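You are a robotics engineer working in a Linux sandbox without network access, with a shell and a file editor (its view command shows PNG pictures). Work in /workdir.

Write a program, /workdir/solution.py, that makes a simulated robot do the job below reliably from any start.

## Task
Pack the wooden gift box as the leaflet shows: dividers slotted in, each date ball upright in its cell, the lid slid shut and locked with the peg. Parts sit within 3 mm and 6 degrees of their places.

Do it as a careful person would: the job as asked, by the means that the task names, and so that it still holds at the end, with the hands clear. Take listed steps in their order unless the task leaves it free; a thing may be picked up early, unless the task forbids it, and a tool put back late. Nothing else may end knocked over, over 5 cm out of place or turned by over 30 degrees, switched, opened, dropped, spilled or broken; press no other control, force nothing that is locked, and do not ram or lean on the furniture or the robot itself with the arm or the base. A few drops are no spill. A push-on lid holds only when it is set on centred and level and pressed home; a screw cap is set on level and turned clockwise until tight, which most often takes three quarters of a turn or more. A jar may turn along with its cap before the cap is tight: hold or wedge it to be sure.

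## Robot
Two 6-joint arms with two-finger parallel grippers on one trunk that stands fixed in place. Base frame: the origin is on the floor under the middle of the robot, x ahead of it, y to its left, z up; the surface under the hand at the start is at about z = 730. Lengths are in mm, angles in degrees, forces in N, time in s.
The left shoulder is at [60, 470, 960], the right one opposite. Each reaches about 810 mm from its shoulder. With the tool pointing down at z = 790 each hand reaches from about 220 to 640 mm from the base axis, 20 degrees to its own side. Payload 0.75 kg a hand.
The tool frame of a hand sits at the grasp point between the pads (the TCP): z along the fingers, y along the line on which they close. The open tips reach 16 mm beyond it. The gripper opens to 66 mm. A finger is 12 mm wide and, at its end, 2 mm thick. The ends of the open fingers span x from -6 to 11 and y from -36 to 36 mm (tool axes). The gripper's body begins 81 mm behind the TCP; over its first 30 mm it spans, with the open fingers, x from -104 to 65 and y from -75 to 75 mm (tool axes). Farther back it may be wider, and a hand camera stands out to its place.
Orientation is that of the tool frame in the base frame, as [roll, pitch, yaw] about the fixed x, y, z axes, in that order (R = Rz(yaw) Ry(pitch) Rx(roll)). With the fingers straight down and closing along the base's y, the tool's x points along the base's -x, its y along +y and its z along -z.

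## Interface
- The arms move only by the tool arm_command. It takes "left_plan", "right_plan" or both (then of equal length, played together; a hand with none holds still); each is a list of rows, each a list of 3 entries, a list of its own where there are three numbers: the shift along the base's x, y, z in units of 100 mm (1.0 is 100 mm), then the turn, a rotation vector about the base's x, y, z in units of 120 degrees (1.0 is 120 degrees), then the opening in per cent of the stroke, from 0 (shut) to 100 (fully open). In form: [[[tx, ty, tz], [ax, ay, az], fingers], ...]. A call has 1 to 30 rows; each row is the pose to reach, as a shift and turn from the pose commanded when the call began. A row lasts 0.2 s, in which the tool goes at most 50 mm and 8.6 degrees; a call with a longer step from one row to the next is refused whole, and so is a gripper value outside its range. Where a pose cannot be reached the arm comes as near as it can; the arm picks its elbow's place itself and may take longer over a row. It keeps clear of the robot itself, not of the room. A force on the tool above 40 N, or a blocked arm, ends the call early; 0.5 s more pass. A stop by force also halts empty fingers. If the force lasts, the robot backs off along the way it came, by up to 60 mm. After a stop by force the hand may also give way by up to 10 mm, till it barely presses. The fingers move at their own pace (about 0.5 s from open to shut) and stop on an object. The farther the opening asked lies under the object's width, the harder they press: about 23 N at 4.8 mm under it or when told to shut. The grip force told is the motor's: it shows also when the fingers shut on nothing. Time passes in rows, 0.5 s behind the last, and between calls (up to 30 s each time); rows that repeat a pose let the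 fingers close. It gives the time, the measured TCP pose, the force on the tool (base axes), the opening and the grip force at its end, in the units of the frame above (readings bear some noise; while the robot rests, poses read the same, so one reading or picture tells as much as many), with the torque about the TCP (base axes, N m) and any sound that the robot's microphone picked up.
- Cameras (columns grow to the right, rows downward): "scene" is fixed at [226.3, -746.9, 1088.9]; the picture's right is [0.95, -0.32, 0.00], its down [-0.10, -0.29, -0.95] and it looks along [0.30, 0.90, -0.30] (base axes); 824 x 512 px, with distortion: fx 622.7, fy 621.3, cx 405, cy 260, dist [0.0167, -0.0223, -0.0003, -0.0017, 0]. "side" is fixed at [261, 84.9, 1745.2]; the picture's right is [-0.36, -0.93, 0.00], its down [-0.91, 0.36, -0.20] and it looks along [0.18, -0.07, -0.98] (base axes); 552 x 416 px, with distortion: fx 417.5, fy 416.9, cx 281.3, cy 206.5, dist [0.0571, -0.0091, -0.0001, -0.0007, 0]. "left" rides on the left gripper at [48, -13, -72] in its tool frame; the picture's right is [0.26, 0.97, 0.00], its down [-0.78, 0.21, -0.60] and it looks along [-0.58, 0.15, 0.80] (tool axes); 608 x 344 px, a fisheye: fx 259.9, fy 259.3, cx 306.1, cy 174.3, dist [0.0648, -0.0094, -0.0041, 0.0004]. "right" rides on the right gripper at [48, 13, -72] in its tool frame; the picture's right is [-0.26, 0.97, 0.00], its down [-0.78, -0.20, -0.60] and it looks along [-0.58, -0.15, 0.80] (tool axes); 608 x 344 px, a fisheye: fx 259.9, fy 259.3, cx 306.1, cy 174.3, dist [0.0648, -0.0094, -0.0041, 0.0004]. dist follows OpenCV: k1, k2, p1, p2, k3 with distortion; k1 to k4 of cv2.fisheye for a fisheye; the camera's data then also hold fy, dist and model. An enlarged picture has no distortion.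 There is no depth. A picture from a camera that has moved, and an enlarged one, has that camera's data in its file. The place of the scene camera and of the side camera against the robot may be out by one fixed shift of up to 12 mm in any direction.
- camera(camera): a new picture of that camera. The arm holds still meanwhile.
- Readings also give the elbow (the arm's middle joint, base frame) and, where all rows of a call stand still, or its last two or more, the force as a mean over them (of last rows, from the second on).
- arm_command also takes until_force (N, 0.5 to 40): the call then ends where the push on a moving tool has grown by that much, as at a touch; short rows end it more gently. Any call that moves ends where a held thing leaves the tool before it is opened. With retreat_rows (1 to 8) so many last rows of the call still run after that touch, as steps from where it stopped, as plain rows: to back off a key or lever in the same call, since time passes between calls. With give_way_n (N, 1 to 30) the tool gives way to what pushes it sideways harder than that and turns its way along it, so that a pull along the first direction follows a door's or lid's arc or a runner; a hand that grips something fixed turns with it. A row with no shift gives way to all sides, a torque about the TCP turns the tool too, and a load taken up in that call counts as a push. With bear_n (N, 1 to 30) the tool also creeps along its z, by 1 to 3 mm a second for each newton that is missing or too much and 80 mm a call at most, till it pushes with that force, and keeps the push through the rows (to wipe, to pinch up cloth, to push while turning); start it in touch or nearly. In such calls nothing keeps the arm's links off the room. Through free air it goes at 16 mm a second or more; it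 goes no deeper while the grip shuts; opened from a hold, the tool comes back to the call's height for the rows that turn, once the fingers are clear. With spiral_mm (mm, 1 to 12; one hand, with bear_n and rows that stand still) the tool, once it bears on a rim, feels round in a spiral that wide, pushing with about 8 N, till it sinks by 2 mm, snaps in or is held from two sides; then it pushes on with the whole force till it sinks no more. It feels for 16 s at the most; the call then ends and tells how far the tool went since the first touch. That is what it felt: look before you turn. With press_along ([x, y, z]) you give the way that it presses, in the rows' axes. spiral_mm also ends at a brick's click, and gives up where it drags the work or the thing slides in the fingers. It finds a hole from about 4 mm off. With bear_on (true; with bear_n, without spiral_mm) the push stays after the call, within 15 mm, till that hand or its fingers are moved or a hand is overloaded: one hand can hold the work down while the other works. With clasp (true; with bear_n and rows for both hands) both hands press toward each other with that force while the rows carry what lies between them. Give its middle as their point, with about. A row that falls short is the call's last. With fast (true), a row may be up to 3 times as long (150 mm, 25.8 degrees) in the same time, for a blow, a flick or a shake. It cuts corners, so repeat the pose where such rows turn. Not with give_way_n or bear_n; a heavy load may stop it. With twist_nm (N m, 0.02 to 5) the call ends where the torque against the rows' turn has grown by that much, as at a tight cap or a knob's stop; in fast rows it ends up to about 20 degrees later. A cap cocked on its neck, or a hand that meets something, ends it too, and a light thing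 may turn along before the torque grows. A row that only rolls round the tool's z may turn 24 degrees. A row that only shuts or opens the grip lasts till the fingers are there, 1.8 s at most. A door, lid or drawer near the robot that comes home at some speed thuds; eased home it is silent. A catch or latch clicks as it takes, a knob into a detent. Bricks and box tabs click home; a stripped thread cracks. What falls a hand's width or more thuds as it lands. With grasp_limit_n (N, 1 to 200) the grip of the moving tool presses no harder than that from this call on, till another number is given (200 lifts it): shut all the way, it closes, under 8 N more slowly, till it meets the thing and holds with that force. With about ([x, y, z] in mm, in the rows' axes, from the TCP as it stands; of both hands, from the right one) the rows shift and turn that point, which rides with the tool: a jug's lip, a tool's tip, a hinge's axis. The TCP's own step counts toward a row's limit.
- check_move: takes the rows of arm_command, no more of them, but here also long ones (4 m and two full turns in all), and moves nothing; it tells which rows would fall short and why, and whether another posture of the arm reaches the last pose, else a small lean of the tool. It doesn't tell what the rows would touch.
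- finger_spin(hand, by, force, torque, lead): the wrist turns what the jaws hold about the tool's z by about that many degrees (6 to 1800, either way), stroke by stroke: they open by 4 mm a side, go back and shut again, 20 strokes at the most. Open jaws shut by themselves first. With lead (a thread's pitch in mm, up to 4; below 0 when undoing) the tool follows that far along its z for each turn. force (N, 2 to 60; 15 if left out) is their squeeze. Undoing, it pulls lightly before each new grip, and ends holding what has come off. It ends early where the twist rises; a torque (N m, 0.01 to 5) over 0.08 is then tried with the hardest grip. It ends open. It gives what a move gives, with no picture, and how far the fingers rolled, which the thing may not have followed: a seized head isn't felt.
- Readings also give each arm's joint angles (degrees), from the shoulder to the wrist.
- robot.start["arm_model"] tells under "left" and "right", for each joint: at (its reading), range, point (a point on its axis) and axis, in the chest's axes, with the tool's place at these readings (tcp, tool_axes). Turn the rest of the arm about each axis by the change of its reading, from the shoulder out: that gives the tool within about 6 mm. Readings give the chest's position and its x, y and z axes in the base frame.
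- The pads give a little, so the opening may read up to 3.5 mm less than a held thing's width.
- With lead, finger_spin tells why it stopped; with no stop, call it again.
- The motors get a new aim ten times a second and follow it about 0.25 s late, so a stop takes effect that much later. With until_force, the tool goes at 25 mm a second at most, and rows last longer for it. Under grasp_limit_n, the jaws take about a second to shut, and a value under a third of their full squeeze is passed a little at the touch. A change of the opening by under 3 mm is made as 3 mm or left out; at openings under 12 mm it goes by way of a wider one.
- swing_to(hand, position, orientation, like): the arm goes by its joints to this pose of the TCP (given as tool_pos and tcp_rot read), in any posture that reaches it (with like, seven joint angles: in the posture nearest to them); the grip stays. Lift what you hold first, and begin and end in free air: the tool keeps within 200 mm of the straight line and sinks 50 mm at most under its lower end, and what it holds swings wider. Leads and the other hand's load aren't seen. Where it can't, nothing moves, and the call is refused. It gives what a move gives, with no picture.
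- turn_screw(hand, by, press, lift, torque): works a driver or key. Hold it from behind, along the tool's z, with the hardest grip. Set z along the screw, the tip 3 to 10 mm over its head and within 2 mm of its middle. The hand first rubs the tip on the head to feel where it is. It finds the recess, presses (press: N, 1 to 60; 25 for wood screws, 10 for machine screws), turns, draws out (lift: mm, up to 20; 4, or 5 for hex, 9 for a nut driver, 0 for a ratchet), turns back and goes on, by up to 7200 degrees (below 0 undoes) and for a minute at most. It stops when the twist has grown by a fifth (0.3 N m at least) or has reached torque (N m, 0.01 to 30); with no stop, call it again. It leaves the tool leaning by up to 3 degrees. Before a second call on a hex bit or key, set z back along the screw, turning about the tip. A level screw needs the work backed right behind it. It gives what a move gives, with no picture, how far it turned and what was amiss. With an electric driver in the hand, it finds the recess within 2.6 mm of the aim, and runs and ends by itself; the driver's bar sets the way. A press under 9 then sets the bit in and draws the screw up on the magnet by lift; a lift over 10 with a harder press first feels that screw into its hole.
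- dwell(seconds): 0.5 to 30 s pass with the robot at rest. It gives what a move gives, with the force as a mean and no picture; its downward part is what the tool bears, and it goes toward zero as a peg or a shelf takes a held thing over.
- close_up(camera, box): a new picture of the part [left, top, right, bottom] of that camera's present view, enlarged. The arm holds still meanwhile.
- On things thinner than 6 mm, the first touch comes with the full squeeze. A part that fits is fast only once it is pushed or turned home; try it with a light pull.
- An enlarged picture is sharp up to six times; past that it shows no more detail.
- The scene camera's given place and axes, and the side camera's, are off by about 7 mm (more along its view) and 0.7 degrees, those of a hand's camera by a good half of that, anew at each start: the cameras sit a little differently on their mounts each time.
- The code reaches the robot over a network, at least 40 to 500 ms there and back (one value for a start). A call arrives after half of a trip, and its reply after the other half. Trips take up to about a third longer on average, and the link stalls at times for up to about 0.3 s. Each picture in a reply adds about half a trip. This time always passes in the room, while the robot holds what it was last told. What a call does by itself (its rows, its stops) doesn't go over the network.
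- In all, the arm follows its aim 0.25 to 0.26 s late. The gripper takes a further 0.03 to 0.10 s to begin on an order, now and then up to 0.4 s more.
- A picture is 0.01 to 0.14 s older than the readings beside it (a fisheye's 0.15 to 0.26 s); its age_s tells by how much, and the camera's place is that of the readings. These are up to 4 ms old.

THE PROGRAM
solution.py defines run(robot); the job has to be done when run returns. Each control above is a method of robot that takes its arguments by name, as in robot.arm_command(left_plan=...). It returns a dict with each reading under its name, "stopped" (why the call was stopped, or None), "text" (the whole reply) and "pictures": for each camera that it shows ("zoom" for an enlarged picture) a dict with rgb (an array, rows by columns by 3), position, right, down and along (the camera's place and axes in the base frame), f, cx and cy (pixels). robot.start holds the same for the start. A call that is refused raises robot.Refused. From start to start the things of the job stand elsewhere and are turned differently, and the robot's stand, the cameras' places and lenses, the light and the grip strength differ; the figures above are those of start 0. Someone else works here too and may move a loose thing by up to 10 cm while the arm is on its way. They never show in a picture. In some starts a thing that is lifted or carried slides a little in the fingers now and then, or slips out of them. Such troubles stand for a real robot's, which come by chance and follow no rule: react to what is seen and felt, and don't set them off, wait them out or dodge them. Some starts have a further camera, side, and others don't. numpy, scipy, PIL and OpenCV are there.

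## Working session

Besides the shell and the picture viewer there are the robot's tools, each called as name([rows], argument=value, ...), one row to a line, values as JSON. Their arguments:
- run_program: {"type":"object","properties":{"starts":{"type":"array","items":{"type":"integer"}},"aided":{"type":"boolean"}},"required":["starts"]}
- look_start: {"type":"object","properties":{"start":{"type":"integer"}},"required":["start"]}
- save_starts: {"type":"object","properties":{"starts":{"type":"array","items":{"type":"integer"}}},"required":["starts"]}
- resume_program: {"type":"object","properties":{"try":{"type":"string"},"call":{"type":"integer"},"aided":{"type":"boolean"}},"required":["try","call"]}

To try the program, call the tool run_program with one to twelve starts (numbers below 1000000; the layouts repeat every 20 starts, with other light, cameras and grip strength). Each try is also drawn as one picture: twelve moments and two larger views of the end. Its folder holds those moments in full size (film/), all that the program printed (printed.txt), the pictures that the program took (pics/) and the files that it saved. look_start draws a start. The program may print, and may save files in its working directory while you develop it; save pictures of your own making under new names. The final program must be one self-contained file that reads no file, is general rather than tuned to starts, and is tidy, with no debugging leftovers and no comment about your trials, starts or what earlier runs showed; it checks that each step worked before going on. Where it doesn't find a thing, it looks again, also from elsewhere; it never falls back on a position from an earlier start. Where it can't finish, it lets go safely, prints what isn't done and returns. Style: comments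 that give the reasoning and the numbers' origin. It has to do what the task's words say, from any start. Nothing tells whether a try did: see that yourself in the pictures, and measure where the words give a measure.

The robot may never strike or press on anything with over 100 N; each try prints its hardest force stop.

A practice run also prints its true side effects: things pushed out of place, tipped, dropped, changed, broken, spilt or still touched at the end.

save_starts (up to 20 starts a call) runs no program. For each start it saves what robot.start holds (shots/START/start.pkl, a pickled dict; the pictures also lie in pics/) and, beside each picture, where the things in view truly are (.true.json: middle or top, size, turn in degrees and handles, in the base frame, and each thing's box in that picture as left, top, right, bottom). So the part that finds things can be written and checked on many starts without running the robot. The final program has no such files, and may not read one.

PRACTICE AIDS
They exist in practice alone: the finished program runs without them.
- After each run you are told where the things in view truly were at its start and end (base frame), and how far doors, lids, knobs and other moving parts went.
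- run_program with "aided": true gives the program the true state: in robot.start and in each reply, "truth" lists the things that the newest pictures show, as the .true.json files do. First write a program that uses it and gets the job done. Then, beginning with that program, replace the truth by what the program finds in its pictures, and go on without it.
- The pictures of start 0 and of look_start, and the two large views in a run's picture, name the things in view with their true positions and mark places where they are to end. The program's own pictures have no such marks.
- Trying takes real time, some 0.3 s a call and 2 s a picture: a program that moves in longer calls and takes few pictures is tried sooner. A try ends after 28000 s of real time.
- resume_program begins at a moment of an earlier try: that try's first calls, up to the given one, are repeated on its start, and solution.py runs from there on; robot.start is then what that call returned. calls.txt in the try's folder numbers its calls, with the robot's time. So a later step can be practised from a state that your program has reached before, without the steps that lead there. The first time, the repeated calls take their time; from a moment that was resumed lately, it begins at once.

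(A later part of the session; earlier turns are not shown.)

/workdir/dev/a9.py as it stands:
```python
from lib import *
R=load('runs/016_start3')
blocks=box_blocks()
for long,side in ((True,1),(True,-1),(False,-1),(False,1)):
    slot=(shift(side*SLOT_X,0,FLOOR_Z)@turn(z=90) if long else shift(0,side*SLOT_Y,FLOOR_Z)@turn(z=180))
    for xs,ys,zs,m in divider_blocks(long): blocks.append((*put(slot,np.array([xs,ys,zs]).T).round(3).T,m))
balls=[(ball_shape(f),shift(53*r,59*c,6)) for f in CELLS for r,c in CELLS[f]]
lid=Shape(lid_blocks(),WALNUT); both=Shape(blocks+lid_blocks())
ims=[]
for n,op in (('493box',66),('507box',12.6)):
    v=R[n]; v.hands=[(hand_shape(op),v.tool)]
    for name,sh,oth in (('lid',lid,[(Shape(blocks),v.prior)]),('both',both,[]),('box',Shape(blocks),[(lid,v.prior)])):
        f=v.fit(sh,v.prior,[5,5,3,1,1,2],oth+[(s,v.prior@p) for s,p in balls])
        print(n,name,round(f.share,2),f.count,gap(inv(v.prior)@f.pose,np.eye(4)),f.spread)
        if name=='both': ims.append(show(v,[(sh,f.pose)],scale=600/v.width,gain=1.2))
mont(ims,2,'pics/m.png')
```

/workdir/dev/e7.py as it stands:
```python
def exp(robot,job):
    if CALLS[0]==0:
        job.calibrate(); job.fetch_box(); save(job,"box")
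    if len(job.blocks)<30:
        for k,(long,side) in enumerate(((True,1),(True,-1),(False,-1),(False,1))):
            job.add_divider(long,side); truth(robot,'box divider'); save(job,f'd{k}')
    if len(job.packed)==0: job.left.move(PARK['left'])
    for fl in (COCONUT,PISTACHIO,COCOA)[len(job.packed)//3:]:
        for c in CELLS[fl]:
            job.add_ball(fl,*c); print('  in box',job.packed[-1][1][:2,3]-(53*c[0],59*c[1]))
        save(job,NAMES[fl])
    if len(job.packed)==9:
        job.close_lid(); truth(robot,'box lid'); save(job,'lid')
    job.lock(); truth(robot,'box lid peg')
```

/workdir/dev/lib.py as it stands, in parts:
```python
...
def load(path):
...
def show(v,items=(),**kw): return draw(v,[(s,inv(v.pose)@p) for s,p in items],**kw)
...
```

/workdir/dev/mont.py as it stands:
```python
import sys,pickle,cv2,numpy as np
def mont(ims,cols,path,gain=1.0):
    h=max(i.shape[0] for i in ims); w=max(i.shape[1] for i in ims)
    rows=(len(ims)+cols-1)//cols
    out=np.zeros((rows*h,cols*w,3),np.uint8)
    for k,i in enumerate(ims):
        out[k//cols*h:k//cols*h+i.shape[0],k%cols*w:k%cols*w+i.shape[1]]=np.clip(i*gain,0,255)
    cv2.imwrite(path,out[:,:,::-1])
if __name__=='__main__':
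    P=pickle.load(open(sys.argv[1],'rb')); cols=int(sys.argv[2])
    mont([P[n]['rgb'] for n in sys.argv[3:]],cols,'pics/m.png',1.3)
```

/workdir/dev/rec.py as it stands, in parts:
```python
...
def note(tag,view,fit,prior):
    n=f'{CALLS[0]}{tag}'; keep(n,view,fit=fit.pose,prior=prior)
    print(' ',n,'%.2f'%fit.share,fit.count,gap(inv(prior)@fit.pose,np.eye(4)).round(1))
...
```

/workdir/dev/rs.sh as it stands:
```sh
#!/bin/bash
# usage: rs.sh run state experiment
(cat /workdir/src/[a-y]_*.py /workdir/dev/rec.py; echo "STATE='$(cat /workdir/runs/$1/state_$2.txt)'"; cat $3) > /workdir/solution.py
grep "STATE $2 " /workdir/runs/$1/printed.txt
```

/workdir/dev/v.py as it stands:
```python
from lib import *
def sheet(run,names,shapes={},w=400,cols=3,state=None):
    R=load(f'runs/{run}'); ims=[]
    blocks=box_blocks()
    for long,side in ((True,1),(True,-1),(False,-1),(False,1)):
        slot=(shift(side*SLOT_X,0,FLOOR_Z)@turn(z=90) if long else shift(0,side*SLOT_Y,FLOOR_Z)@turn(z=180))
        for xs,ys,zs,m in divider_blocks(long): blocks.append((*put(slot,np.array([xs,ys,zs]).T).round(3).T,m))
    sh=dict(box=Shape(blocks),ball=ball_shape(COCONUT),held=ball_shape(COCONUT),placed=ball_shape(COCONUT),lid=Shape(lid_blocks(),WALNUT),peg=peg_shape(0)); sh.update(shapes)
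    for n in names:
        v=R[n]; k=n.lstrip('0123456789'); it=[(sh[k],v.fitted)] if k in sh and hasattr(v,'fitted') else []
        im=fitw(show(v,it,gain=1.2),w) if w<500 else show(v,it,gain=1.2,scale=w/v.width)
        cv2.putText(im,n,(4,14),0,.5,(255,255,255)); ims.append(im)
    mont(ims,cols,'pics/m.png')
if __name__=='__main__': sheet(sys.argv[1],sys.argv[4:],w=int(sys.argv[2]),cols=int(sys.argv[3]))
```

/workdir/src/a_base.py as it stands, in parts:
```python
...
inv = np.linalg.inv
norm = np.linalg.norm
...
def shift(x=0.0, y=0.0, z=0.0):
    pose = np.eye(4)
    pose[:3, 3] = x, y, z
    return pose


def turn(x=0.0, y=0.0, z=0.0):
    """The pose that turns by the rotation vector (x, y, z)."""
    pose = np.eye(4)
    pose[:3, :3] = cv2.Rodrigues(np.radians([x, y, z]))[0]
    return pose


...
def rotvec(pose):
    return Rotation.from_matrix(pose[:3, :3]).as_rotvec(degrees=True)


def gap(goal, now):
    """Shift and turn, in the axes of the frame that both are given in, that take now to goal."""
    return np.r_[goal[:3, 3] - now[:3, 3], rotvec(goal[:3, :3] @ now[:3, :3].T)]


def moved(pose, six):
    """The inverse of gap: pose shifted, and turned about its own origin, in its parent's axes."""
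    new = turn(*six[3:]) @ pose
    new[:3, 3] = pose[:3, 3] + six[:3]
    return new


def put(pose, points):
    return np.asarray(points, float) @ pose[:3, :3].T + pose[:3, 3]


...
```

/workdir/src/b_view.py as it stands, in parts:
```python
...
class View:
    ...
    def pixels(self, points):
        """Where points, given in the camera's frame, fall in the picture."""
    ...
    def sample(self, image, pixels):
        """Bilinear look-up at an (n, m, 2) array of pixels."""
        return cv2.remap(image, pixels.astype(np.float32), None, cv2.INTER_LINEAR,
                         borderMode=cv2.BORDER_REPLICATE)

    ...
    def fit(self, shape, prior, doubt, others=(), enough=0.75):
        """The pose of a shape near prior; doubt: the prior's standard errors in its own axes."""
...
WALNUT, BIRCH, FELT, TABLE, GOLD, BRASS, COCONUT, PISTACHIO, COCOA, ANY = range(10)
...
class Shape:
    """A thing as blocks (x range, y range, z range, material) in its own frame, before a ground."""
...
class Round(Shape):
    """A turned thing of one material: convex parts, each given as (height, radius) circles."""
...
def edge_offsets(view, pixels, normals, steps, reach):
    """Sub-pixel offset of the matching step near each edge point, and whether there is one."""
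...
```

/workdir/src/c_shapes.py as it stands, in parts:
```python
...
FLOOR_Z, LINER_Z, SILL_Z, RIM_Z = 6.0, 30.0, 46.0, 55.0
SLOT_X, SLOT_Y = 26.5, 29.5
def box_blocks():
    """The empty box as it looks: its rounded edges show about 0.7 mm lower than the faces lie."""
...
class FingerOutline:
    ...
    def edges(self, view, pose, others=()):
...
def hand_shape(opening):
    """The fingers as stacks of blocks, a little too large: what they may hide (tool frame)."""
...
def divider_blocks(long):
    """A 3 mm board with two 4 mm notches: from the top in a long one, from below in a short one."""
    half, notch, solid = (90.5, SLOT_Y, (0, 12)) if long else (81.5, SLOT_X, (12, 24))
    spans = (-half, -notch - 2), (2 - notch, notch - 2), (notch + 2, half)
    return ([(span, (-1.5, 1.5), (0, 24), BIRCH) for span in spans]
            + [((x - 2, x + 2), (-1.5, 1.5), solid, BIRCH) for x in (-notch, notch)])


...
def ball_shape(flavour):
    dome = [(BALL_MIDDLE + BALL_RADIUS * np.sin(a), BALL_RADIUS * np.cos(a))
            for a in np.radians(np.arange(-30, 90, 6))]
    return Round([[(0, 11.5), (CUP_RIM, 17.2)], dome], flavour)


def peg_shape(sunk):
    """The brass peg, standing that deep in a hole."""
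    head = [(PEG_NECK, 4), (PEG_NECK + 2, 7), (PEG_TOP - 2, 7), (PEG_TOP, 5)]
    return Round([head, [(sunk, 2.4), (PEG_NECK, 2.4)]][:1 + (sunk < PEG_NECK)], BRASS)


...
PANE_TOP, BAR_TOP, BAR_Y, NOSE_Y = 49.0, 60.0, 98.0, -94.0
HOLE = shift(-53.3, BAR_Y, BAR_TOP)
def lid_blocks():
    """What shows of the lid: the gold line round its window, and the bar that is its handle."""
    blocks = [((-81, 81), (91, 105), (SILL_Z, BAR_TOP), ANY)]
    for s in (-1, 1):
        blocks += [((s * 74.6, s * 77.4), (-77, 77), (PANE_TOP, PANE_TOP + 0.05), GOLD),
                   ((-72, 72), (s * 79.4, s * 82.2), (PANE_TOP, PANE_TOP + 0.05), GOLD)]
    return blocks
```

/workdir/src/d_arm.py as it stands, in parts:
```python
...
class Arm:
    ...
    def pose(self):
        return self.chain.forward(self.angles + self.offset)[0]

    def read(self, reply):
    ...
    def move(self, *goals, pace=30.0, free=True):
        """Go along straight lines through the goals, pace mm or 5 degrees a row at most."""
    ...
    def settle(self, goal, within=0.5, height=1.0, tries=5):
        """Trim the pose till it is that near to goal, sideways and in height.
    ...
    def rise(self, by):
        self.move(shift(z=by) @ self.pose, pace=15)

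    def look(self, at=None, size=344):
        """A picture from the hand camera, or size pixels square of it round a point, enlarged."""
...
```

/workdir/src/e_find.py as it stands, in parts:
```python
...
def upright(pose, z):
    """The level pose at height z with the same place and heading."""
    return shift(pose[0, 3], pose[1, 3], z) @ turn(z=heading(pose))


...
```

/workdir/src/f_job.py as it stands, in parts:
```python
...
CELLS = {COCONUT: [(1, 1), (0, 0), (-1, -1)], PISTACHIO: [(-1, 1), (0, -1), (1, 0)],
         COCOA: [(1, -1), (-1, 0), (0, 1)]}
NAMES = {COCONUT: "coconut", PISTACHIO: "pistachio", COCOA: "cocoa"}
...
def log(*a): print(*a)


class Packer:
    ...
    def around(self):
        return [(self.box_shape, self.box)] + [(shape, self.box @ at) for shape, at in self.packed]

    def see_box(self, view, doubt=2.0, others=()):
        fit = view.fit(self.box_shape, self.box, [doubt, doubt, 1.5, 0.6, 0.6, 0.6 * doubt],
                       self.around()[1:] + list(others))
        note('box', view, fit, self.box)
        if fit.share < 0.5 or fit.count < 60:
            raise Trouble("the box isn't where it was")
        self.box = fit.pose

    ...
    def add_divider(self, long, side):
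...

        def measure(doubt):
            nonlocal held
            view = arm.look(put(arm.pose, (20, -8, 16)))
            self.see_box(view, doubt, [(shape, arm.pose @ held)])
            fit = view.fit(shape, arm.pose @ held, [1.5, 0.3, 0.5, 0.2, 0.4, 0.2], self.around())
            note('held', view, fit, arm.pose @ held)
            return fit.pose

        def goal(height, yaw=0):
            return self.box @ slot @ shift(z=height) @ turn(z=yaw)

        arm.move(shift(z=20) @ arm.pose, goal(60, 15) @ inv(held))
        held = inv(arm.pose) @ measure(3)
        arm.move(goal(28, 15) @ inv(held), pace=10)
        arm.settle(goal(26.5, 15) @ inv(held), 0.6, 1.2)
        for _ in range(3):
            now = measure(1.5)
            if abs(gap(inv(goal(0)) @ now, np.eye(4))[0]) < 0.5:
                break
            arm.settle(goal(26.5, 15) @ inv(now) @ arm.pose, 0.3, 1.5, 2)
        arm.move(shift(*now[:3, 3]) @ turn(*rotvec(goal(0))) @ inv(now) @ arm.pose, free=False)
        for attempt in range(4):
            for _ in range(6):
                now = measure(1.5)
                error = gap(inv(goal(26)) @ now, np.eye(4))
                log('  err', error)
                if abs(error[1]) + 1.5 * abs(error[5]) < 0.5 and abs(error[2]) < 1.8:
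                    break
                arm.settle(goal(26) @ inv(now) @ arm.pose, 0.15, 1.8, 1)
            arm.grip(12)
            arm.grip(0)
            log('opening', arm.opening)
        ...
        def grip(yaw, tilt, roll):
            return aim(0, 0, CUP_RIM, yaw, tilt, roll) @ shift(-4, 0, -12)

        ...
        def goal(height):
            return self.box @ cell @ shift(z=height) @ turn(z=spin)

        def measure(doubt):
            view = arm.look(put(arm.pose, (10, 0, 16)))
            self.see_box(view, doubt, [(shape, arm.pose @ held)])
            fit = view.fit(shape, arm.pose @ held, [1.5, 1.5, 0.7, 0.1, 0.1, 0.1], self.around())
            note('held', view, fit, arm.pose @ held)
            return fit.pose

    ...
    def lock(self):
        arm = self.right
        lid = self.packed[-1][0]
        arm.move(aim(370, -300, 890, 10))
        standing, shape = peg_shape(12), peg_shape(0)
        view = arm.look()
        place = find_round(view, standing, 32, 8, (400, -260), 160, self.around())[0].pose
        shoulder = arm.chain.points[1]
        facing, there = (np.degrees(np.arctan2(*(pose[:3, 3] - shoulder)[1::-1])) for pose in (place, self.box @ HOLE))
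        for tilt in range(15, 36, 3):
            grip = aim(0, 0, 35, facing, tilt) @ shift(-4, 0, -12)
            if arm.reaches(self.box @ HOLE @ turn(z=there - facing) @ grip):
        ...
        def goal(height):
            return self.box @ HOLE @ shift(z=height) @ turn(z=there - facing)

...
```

View /workdir/pics/m.png

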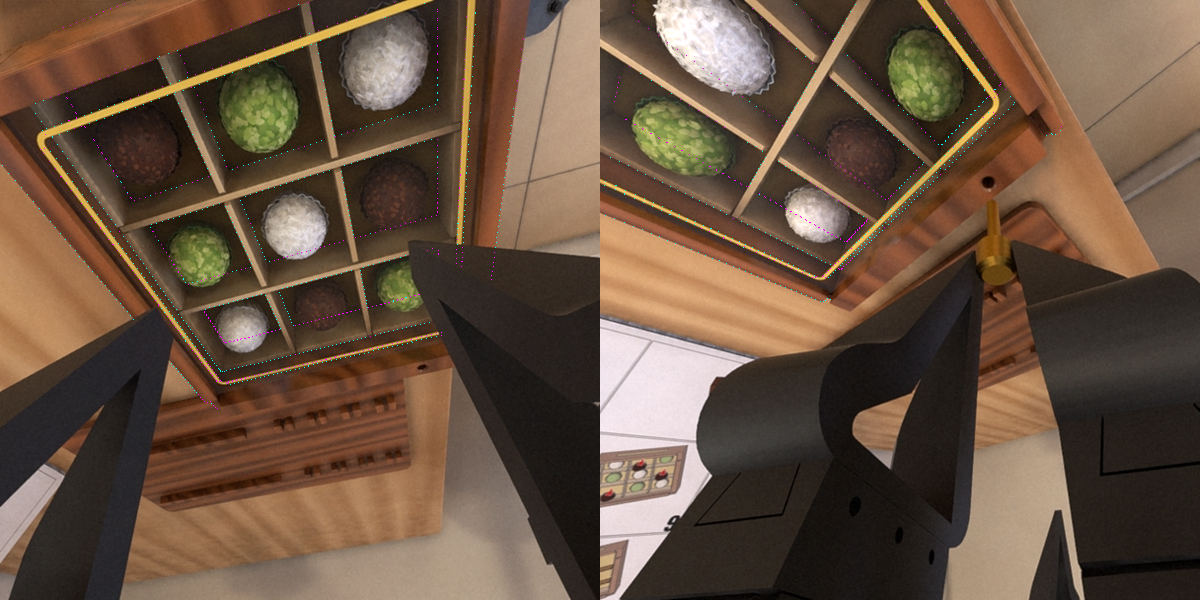

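```bash
cd /workdir && cat >> dev/a9.py <<'E'
ims=[]
v=R['493box']; f=v.fit(both,v.prior,[5,5,3,1,1,2]); print(v.width)
W=v.width
ims.append(show(v,[(both,f.pose)],scale=3,crop=(int(.02*W),int(.1*W),int(.02*W)+200,int(.1*W)+200)))
# rectified cross-sections of the gold line
for nm,P in (('near',[(x,-81,49) for x in range(-50,50)]),('far',[(x,81,49) for x in range(-30,50)]),('xm',[(-76,y,49) for y in range(-60,10)]),('xp',[(76,y,49) for y in range(-60,30)])):
    P=np.array(P,float); d=np.array([0,1,0]) if nm in('near','far') else np.array([1,0,0])
    t=np.arange(-4,4.01,.1); px=v.pixels(put(inv(v.pose)@f.pose,P[:,None]+t[:,None]*d)); c=v.sample(v.colour,px)[...,1].mean(0)
    lv=(c.max()+np.minimum(c[0],c[-1]))/2; i=np.where(c>lv)[0]; print(nm,t[i[0]],t[i[-1]])
v=R['507box']; W=v.width
ims.append(show(v,[],scale=5,crop=(int(.57*W),int(.24*W),int(.57*W)+120,int(.24*W)+120)))
mont(ims,2,'pics/m.png')
E
python3 dev/a9.py | tail -5
```

```text
608
near -0.6999999999999971 1.5000000000000053
far -2.3999999999999986 0.30000000000000426
xm -0.8999999999999972 1.4000000000000048
xp -1.0999999999999974 1.3000000000000043
```

View /workdir/pics/m.png

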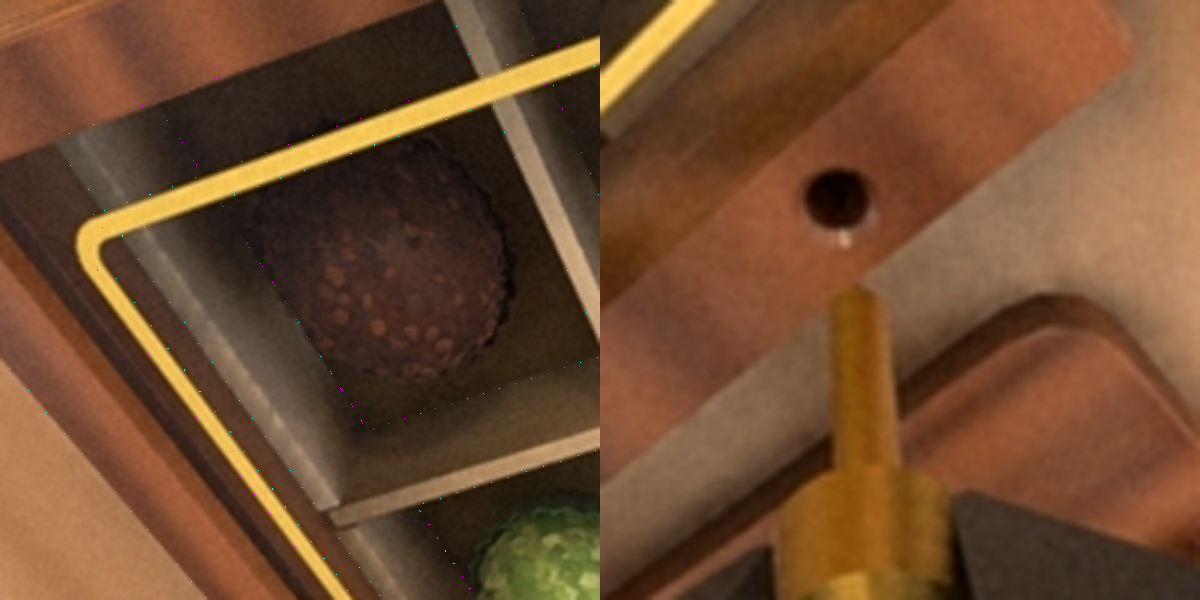

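```bash
cd /workdir && cat > dev/a10.py <<'E'
from lib import *
R=load('runs/016_start3')
def lid(hx,hy,w):
    b=[((-81, 81), (91, 105), (SILL_Z, BAR_TOP), ANY)]
    for s in(-1,1): b+=[((s*(hx-w/2),s*(hx+w/2)),(-76,76),(49,49.05),GOLD),((-71,71),(s*(hy-w/2),s*(hy+w/2)),(49,49.05),GOLD)]
    return Shape(b,WALNUT)
names=['446lid','464lid','480lid','482lid','493lid']
for hy,w in ((80.8,2.8),(80.8,2.4),(80.5,2.4),(80.2,2.4),(80.5,2.2),(80.5,2.6),(81.1,2.4)):
    out=[]
    for n in names:
        v=R[n]; v.hands=[(hand_shape(66),v.tool)]; sh=lid(76,hy,w)
        f=v.fit(sh,v.fitted,[1,1,1,.5,.5,.5],enough=.5)
        P,px,nr,st=sh.edges(v,inv(v.pose)@f.pose,[(s,inv(v.pose)@p) for s,p in v.hands]); off,fo=edge_offsets(v,px,nr,st,2)
        out.append('%.2f/%.2f'%(f.share,np.sqrt((off[fo]**2).mean())))
    print(hy,w,out)
E
python3 dev/a10.py
```

```text
80.8 2.8 ['0.58/0.85', '0.73/0.62', '0.77/0.70', '0.63/0.79', '0.66/0.62']
80.8 2.4 ['0.49/0.88', '0.60/0.70', '0.74/0.65', '0.70/0.62', '0.71/0.45']
80.5 2.4 ['0.49/0.90', '0.59/0.70', '0.74/0.64', '0.69/0.64', '0.70/0.44']
80.2 2.4 ['0.49/0.90', '0.58/0.70', '0.67/0.63', '0.66/0.68', '0.71/0.35']
80.5 2.2 ['0.48/0.73', '0.50/0.77', '0.67/0.71', '0.69/0.60', '0.73/0.38']
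80.5 2.6 ['0.52/0.88', '0.68/0.62', '0.69/0.59', '0.62/0.72', '0.59/0.69']
81.1 2.4 ['0.48/0.89', '0.59/0.70', '0.73/0.65', '0.71/0.60', '0.72/0.44']
```

```bash
cd /workdir && python3 - <<'E'
s=open('src/c_shapes.py').read()
s=s.replace("""        blocks += [((s * 74.6, s * 77.4), (-77, 77), (PANE_TOP, PANE_TOP + 0.05), GOLD),
                   ((-72, 72), (s * 79.4, s * 82.2), (PANE_TOP, PANE_TOP + 0.05), GOLD)]""","""        blocks += [((s * 74.75, s * 77.25), (-76, 76), (PANE_TOP, PANE_TOP + 0.05), GOLD),
                   ((-71, 71), (s * 79.25, s * 81.75), (PANE_TOP, PANE_TOP + 0.05), GOLD)]""")
open('src/c_shapes.py','w').write(s)
s=open('src/f_job.py').read()
old=s[s.index("        def measure(doubt):\n            view = arm.look(put(goal(0), (10, -15, 0)))"):]
new='''        def measure(doubt):
            view = arm.look(put(goal(0), (10, -15, 0)))
            self.see_box(view, doubt, [(shape, arm.pose @ held)])
            fit = view.fit(shape, arm.pose @ held, [0.7, 0.7, 0.5, 1, 1, 0.1], self.around())
            note('peg', view, fit, arm.pose @ held)
            return view, fit.pose

        hole = HOLE
        arm.move(goal(16) @ inv(held))
        view, _ = measure(4)
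        fit = view.fit(Round([[(-0.9, 3), (-0.8, 3)]], COCOA, WALNUT), goal(0), [1.5, 1.5, 0.1, 0.1, 0.1, 0.1], [(shape, arm.pose @ held)])
        note('hole', view, fit, goal(0))
        hole = inv(self.box) @ fit.pose @ turn(z=facing - there)
        arm.move(goal(3) @ inv(held), pace=8)
        for _ in range(6):
            view, now = measure(1.5)
            error = gap(now, goal(3))
            log('  err', error)
            if norm(error[:2]) < 0.6 and abs(error[2]) < 2:
                break
            arm.settle(moved(arm.pose, np.r_[-error[:3], 0, 0, 0]), 0.2, 2, 1)
        for down in (9, 10, 10):
            arm.move(shift(z=-down) @ arm.pose, pace=3, free=False)
            log('  err', gap(measure(1.5)[1], goal(0)), arm.reply['right_contact_force'])
        arm.grip(24)
        arm.rise(40)
        view = arm.look(put(goal(0), (10, -15, 0)))
        self.see_box(view, 2, [(shape, goal(-26))])
        fit = view.fit(peg_shape(26), goal(-26), [0.5, 0.5, 5, 0.5, 0.5, 0.1])
        note('peg', view, fit, goal(-26))
'''
s=s.replace(old,new)
s=s.replace("""        lid = self.packed[-1][0]
""","""        self.packed.pop()
        self.box_shape = Shape([b[:3] + (ANY if b[3] == FELT else b[3],) for b in self.blocks] + lid_blocks())
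""")
s=s.replace("return self.box @ HOLE @ shift(z=height) @ turn(z=there - facing)","return self.box @ hole @ shift(z=height) @ turn(z=there - facing)")
open('src/f_job.py','w').write(s)
s=open('dev/e7.py').read()
s=s.replace("for fl in (COCONUT,PISTACHIO,COCOA)[len(job.packed)//3:]:","for fl in (COCONUT,PISTACHIO,COCOA)[len(job.packed)//3:]:")
E
dev/rs.sh 016_start3 lid dev/e7.py
```

```text
STATE lid 494
```

resume_program(try="016_start3", call=494, aided=true)

```text
start 3: the program ran to its end; ended at 759 s after 37 calls; force stops 0; side effects: none; picture: runs/017_start3/film.png
truly, at the start (base frame, mm): wooden gift box middle [479.0, 50.0, 757.0], turned -89.0 degrees; long divider middle [419.0, 290.0, 752.0], turned -90.0 degrees; short divider middle [355.0, 290.0, 752.0], turned -90.0 degrees; long divider middle [451.0, 290.0, 752.0], turned -90.0 degrees; short divider middle [387.0, 290.0, 752.0], turned -90.0 degrees; coconut date ball middle [448.0, -135.0, 756.0], turned -90.0 degrees; coconut date ball middle [448.0, -205.0, 756.0], turned -90.0 degrees; coconut date ball middle [448.0, -275.0, 756.0], turned -90.0 degrees; pistachio date ball middle [523.0, -135.0, 756.0], turned -90.0 degrees; pistachio date ball middle [523.0, -205.0, 756.0], turned -90.0 degrees; pistachio date ball middle [523.0, -275.0, 756.0], turned -90.0 degrees; cocoa date ball middle [598.0, -135.0, 756.0], turned -90.0 degrees; cocoa date ball middle [598.0, -205.0, 756.0], turned -90.0 degrees; cocoa date ball middle [598.0, -275.0, 756.0], turned -90.0 degrees; sliding window lid middle [570.0, 290.0, 757.0], turned -90.0 degrees; brass peg middle [383.0, -291.0, 760.0], turned -90.0 degrees
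truly, at the end (base frame, mm): wooden gift box middle [387.0, 26.0, 757.0], turned -90.0 degrees; long divider middle [360.0, 23.0, 748.0], turned -90.0 degrees; short divider middle [387.0, 53.0, 748.0], turned 0.0 degrees; long divider middle [414.0, 24.0, 748.0], turned -89.0 degrees; short divider middle [387.0, -6.0, 748.0], turned 1.0 degrees; coconut date ball middle [334.0, -37.0, 752.0], turned -130.0 degrees; coconut date ball middle [387.0, 24.0, 752.0], turned -124.0 degrees; coconut date ball middle [440.0, 85.0, 752.0], turned -76.0 degrees; pistachio date ball middle [442.0, 25.0, 752.0], turned -136.0 degrees; pistachio date ball middle [387.0, -34.0, 752.0], turned -30.0 degrees; pistachio date ball middle [334.0, 83.0, 752.0], turned -112.0 degrees; cocoa date ball middle [386.0, 83.0, 752.0], turned -92.0 degrees; cocoa date ball middle [335.0, 22.0, 752.0], turned -116.0 degrees; cocoa date ball middle [441.0, -36.0, 752.0], turned -116.0 degrees; sliding window lid middle [386.0, 31.0, 783.0], turned -89.0 degrees; brass peg middle [333.0, 124.0, 794.0], turned -53.0 degrees
tilt 18
  499peg 0.80 75 [ 0.3  0.  -0.1 -0.4  0.   0. ]
  503peg 0.76 78 [ 0.1  0.2 -0.2  0.3  0.1  0. ]
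grip 13.0
  506peg 1.00 41 [ 1.1  1.   0.6 -1.  -0.3  0. ]
  508box 0.79 327 [-2.7 -1.5  0.4  0.7  0.2  0.1]
  508peg 0.62 21 [-0.  -0.5 -0.1  0.6  0.2 -0. ]
  508hole 0.76 53 [ 1.   0.6  0.   0.  -0.   0. ]
  510box 0.69 177 [ 1.2  0.4 -2.3 -1.4 -1.  -0.3]
  510peg 0.00 0 [-0.  0. -0.  0. -0.  0.]
  err [-1.56 -4.66 -1.03  0.93  1.15  0.14]
  512box 0.79 274 [ 0.1 -0.6  1.  -1.2 -0.6 -0.3]
  512peg 1.00 16 [ 0.2 -0.2  0.  -0.1  0.  -0. ]
  err [-0.11 -2.82  3.32  1.72  1.93  0.42]
  514box 0.74 244 [ 1.1 -0.5  0.8 -1.1 -0.3  0.1]
  514peg 0.76 13 [ 0.1 -0.   0.  -0.1  0.  -0. ]
  err [ 0.62 -1.64  2.71  2.65  2.24 -0.2 ]
  516box 0.68 177 [-0.9  0.7 -2.   0.2  0.5 -0. ]
  516peg 0.00 0 [ 0.  0.  0.  0. -0.  0.]
  err [ 1.16 -1.13 -3.09  2.4   1.8  -0.07]
  518box 0.72 204 [-0.7 -0.3 -1.5  0.   0.1 -0. ]
  518peg 0.00 0 [-0. -0. -0. -0.  0. -0.]
  err [ 1.17 -1.04 -2.75  2.24  1.86 -0.02]
  520box 0.61 175 [ 0.3  1.3  2.2  0.4 -0.3 -0.1]
  520peg 0.00 0 [ 0.  0.  0. -0.  0. -0.]
  err [ 0.11 -1.44 -6.23  1.58  2.24 -0.24]
  523box 0.54 138 [ 1.   1.  -0.6 -0.4 -0.3  0.4]
  523peg 0.00 0 [ 0.  0.  0.  0. -0.  0.]
  err [ 0.31 -0.46 -3.55  2.01  2.29 -0.71] [5.7, 9.9, 0.5]
  525box 0.56 110 [ 0.3  1.  -0.4  0.4 -0.1 -0. ]
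  525peg 0.00 0 [ 0.  0. -0.  0. -0.  0.]
  err [ 1.01 -0.03 -9.73  1.85  2.16 -0.55] [8.0, 13.5, 5.7]
  527box 0.62 121 [-1.  -0.3  1.   0.2  0.3 -0.4]
  527peg 0.00 0 [-0. -0. -0.  0. -0. -0.]
  err [  1.71   1.56 -12.54   2.14   1.48   0.33] [-8.4, -16.0, 2.1]
  530box 0.72 289 [ 0.1  0.3 -1.3  0.8 -0.3 -0. ]
  530peg 0.17 12 [ 0.1 -0.5 -3.7  0.3  0.1 -0. ]
  T [('woode', [387.0, 26.0, 757.0], -90.0, 0), ('slidi', [386.0, 31.0, 783.0], -89.0, 0), ('brass', [333.0, 124.0, 794.0], -53.0, 6)]
```

```bash
cd /workdir && python3 - <<'E'
s=open('dev/v.py').read()
s=s.replace("sh=dict(box=Shape(blocks),","sh=dict(hole=Round([[(-0.9, 3), (-0.8, 3)]], COCOA, WALNUT),box=Shape(blocks),")
open('dev/v.py','w').write(s)
E
python3 dev/v.py 017_start3 400 3 508hole 510peg 512peg 514peg 516peg 520peg 523peg 527peg 530peg && echo ok
```

```text
ok
```

View /workdir/pics/m.png

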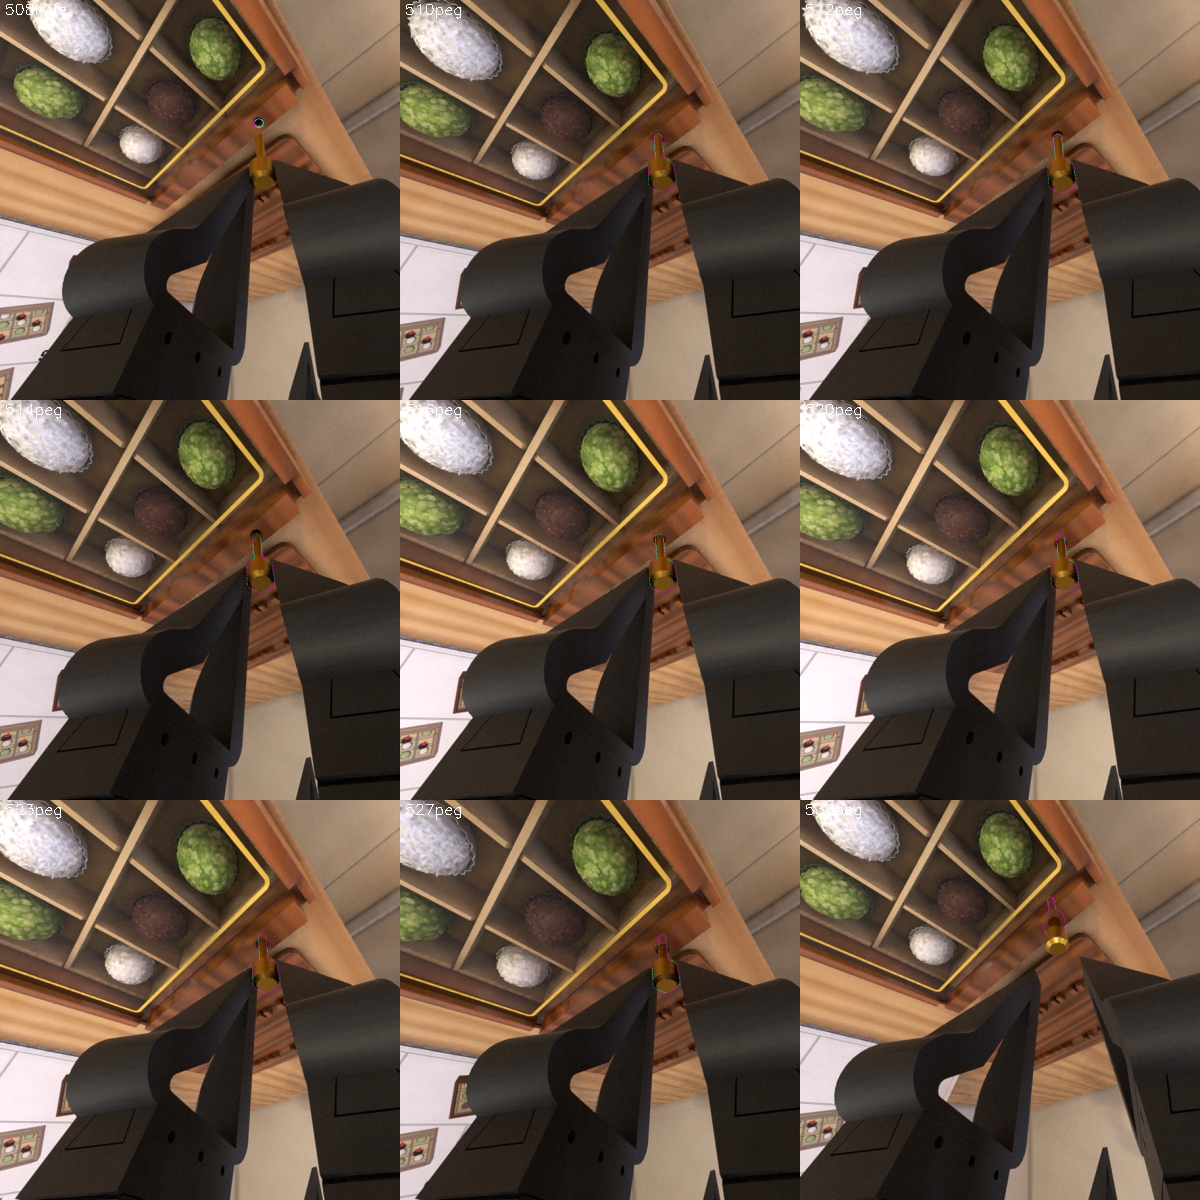

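```bash
cd /workdir && cat > dev/a11.py <<'E'
from lib import *
R=load('runs/017_start3')
blocks=box_blocks()
for long,side in ((True,1),(True,-1),(False,-1),(False,1)):
    slot=(shift(side*SLOT_X,0,FLOOR_Z)@turn(z=90) if long else shift(0,side*SLOT_Y,FLOOR_Z)@turn(z=180))
    for xs,ys,zs,m in divider_blocks(long): blocks.append((*put(slot,np.array([xs,ys,zs]).T).round(3).T,m))
balls=[(ball_shape(f),shift(53*r,59*c,6)) for f in CELLS for r,c in CELLS[f]]
lb=lid_blocks(); lb[0]=lb[0][:3]+(WALNUT,)
lid=Shape(lb,WALNUT); nb=[b[:3]+(ANY if b[3]==FELT else b[3],) for b in blocks]; both=Shape(nb+lb); box=Shape(nb)
held=inv(R['506peg'].tool)@R['506peg'].fitted; peg=peg_shape(0)
B=upright(R['508box'].fitted,730)
print('held',held[:3,3],rotvec(R['506peg'].fitted))
for n in '508 510 512 514 516 518 520 523 525 527'.split():
    v=R[n+'box']; v.hands=[(hand_shape(13),v.tool)]; P=v.tool@held
    oth=[(s,B@p) for s,p in balls]+[(peg,P)]
    f=v.fit(both,B,[3,3,2.5,.6,.6,1],oth)
    fl=v.fit(Shape(lid_blocks(),WALNUT),f.pose,[1,1,1,.3,.3,.3],oth+[(box,f.pose)])
    fb=v.fit(box,f.pose,[1,1,1,.3,.3,.3],oth+[(lid,f.pose)])
    fp=v.fit(peg,P,[.7,.7,.5,1,1,.1],[(both,f.pose)])
    print(n,'%.2f'%f.share,gap(f.pose,B).round(1),'| read',put(inv(B@HOLE),P[:3,3]).round(1),'both',put(inv(f.pose@HOLE),P[:3,3]).round(1),'lid',put(inv(fl.pose@HOLE),P[:3,3]).round(1),'box',put(inv(fb.pose@HOLE),P[:3,3]).round(1),'peg %.2f %d'%(fp.share,fp.count),gap(fp.pose,P)[:3].round(1))
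E
python3 dev/a11.py
```

```text
held [13.26 -0.94 45.76] [-1.03 -0.14  0.08]
508 0.81 [ 1.   0.1 -0.1  0.7  0.4 -0. ] | read [ 2.2  0.5 15.9] both [ 0.7  1.2 14.6] lid [ 1.1  1.3 14.4] box [ 0.3  0.4 15. ] peg 0.59 24 [ 0.4 -0.2 -0. ]
510 0.68 [-4.  -0.6  1.  -0.3 -1.  -0.6] | read [ 0.1 -2.4 -0.8] both [ 4.1 -2.7 -0.4] lid [ 4.1 -2.7 -0.3] box [ 4.1 -2.8 -0.4] peg 0.77 30 [-0.   0.4  0.1]
512 0.67 [ 0.  -0.7  1.3 -0.9  0.5 -0.1] | read [1.3 0.4 2. ] both [ 0.5 -0.1  1.8] lid [ 0.5 -0.2  2.2] box [0.5 0.9 1.6] peg 0.92 36 [0.3 0.4 0.1]
514 0.72 [ 1.6  0.4 -0.   0.4 -0.  -0.1] | read [ 2.8  1.9 -0. ] both [ 1.1  1.8 -0.7] lid [ 0.4  1.8 -0.5] box [ 1.1  2.  -0.3] peg 0.81 30 [0.6 1.1 0.3]
516 0.74 [ 0.3 -0.6 -0.2 -1.7  0.6 -0.1] | read [ 3.2  2.9 -7. ] both [ 2.1  1.7 -4.4] lid [ 2.1  1.6 -4. ] box [ 1.6  2.3 -4.6] peg 0.88 22 [ 0.1  0.2 -0. ]
518 0.74 [ 0.1 -0.8 -2.3 -1.9  0.2 -0.4] | read [ 2.7  2.6 -8.1] both [ 1.7  1.2 -2.6] lid [ 1.8  1.1 -2.3] box [ 1.7  1.7 -3. ] peg 0.93 27 [ 0.2  0.1 -0. ]
520 0.66 [0.4 2.4 0.3 0.3 1.  0. ] | read [ 1.8  3.3 -8.9] both [  0.5   1.2 -10.7] lid [  0.6   1.2 -10.9] box [ 0.7  3.1 -9.9] peg 1.00 13 [ 0.   0.1 -0. ]
523 0.64 [ 0.4  3.1 -0.4  0.1  0.2 -0.1] | read [  2.1   5.1 -10.9] both [  1.3   2.  -10.9] lid [  1.2   2.  -11. ] box [  0.9   4.3 -10.3] peg 1.00 14 [ 0.2 -0.  -0. ]
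525 0.66 [ 0.7  3.5 -0.6  0.4  0.5  0.1] | read [  3.1   6.1 -16.9] both [  2.1   3.1 -17.4] lid [  2.1   3.1 -17.5] box [  1.6   5.1 -16.6] peg 0.00 0 [0. 0. 0.]
527 0.69 [ 0.9  1.9  0.3 -0.7  0.4 -0.2] | read [  3.8   7.5 -18.1] both [  2.3   5.  -17.4] lid [  2.1   3.9 -17.8] box [  3.2   6.  -17.5] peg 0.00 0 [ 0. -0.  0.]
```

```bash
cd /workdir && python3 - <<'E'
s=open('dev/a11.py').read()
s=s[:s.index("    f=v.fit(both,B")]
s+='''    out=[]
    for sh,d in ((Shape(lid_blocks(),WALNUT),[2,2,2,.1,.1,.5]),(Shape(lid_blocks(),WALNUT),[2,2,2,.3,.3,.5]),(Shape(lid_blocks(),WALNUT),[2,2,2,1,1,.5]),(both,[2,2,2,.1,.1,.5])):
        f=v.fit(sh,B,d,oth+([] if sh is both else [(box,B)]),enough=.9)
        out.append('%.2f %s %s'%(f.share,gap(f.pose@HOLE,B@HOLE)[:3].round(1),rotvec(f.pose)[:2].round(1)))
    print(n,' | '.join(out))
'''
open('dev/a12.py','w').write(s)
E
python3 dev/a12.py
```

```text
held [13.26 -0.94 45.76] [-1.03 -0.14  0.08]
508 0.79 [ 0.9 -0.1  0.2] [ 0. -0.] | 0.77 [-0.3 -0.1  0.2] [-0.1 -0.1] | 0.84 [-2.  -0.2  0.2] [ 0.3 -1.2] | 0.77 [ 0.9 -0.1  0.4] [0.1 0. ]
510 0.79 [ 0.9 -0.   0.3] [ 0. -0.] | 0.79 [ 0.9 -0.   0.2] [ 0.1 -0.1] | 0.79 [ 1.   0.3 -0.6] [ 0.1 -0.4] | 0.65 [ 1.2  0.5 -0.9] [-0.1  0. ]
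512 0.80 [ 0.7 -0.   1.1] [ 0. -0.] | 0.80 [0.7 0.  0.9] [ 0.1 -0.1] | 0.80 [ 0.9  0.4 -0.1] [ 0.  -0.5] | 0.70 [ 0.9  0.4 -0.1] [0. 0.]
514 0.80 [ 0.9 -0.2  1.4] [ 0. -0.] | 0.80 [ 0.9 -0.1  1.1] [ 0.1 -0.2] | 0.80 [ 1.2  0.4 -0.4] [-0.  -0.8] | 0.66 [1.2 0.1 0.6] [ 0. -0.]
516 0.80 [ 1.   0.7 -1.2] [ 0. -0.] | 0.80 [ 1.   0.7 -1.3] [ 0.1 -0.1] | 0.80 [ 1.1  0.9 -1.9] [ 0.1 -0.3] | 0.60 [ 1.2  0.9 -1.9] [-0.  0.]
518 0.77 [ 0.6  0.5 -2.9] [ 0. -0.] | 0.79 [ 0.6  1.7 -2.7] [0.  0.1] | 0.79 [ 0.5  1.4 -2. ] [0.1 0.3] | 0.57 [ 0.5  0.6 -3.4] [-0.  0.]
520 0.70 [ 0.6  2.6 -0. ] [ 0. -0.] | 0.71 [ 0.6  2.6 -0.1] [ 0. -0.] | 0.74 [ 1.8  2.7 -0.4] [0.1 0.1] | 0.65 [ 1.7  3.  -0.8] [0. 0.]
523 0.74 [0.  2.9 0.1] [-0. -0.] | 0.73 [0.  2.9 0.1] [-0. -0.] | 0.75 [ 1.1  3.1 -0.3] [0.  0.1] | 0.64 [ 1.   3.3 -0.6] [0. 0.]
525 0.72 [-1.7  3.3 -0.6] [ 0. -0.] | 0.73 [-2.3  3.1 -0.4] [ 0.1 -0.1] | 0.70 [-1.5  3.4 -1.1] [ 0.1 -0.2] | 0.64 [ 1.4  3.6 -1.1] [0. 0.]
527 0.67 [0.6 3.7 0.2] [-0. -0.] | 0.68 [0.6 3.7 0.1] [-0.1 -0. ] | 0.74 [ 0.7  4.  -0.9] [-0.  -0.4] | 0.67 [ 1.6  2.8 -0.5] [-0.   0.1]
```

```bash
cd /workdir && cat > dev/a13.py <<'E'
from lib import *
R=load('runs/016_start3'); R.update({'a'+k:v for k,v in load('runs/014_start3').items()})
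for n,v in R.items():
    if not n.endswith('ball'): continue
    v.hands=[(hand_shape(52),v.tool)]
    c=v.sample(v.colour,v.pixels(put(inv(v.pose)@v.fitted,[[(0,0,25)]])))[0,0]
    fl=COCONUT if c[2]>120 else PISTACHIO if c[1]>c[0]*.9 else COCOA
    sh=ball_shape(fl); out=[]
    mid=put(v.fitted,(0,0,17)); ray=mid-v.pose[:3,3]
    for dz in (0,-10,10):
        g=shift(*(ray*dz/ray[2]))@v.fitted
        f=v.fit(sh,g,[2,2,.5,.1,.1,.1]); f2=v.fit(sh,g,[6,6,5,.1,.1,.1])
        out.append('%.2f z%.1f free %.2f z%.1f'%(f.share,f.pose[2,3],f2.share,f2.pose[2,3]))
    print(n,NAMES[fl][:5],' | '.join(out))
E
python3 dev/a13.py
```

```text
287ball pista 0.84 z741.3 free 0.84 z741.3 | 0.43 z731.1 free 0.85 z741.2 | 0.34 z751.3 free 0.84 z741.4
312ball pista 0.90 z740.9 free 0.87 z740.8 | 0.58 z731.1 free 0.86 z740.6 | 0.41 z750.8 free 0.90 z741.0
336ball pista 0.83 z741.2 free 0.83 z741.2 | 0.42 z731.3 free 0.83 z741.1 | 0.28 z751.2 free 0.83 z741.4
365ball cocon 0.00 z740.2 free 0.00 z740.2 | 0.00 z730.2 free 0.00 z730.2 | 0.00 z750.2 free 0.18 z759.3
369ball cocoa 0.83 z739.8 free 0.82 z739.7 | 0.41 z730.0 free 0.80 z739.4 | 0.27 z749.9 free 0.82 z739.9
392ball cocoa 0.77 z740.2 free 0.78 z740.2 | 0.37 z730.1 free 0.77 z740.0 | 0.39 z750.0 free 0.77 z740.4
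420ball cocoa 0.89 z740.9 free 0.90 z740.9 | 0.44 z731.0 free 0.89 z740.8 | 0.27 z750.8 free 0.89 z741.1
a203ball cocon 0.81 z741.4 free 0.82 z741.7 | 0.31 z731.4 free 0.82 z741.5 | 0.20 z750.9 free 0.78 z741.9
a234ball cocon 0.76 z741.6 free 0.80 z742.3 | 0.33 z731.3 free 0.78 z742.1 | 0.37 z751.0 free 0.80 z742.5
a267ball cocon 0.79 z742.0 free 0.83 z743.0 | 0.46 z731.7 free 0.81 z742.7 | 0.41 z751.5 free 0.86 z743.2
a288ball pista 0.88 z741.4 free 0.85 z741.5 | 0.40 z731.3 free 0.88 z741.4 | 0.33 z751.3 free 0.86 z741.7
a317ball pista 0.90 z741.1 free 0.88 z741.3 | 0.52 z731.2 free 0.90 z741.1 | 0.42 z750.9 free 0.88 z741.5
```

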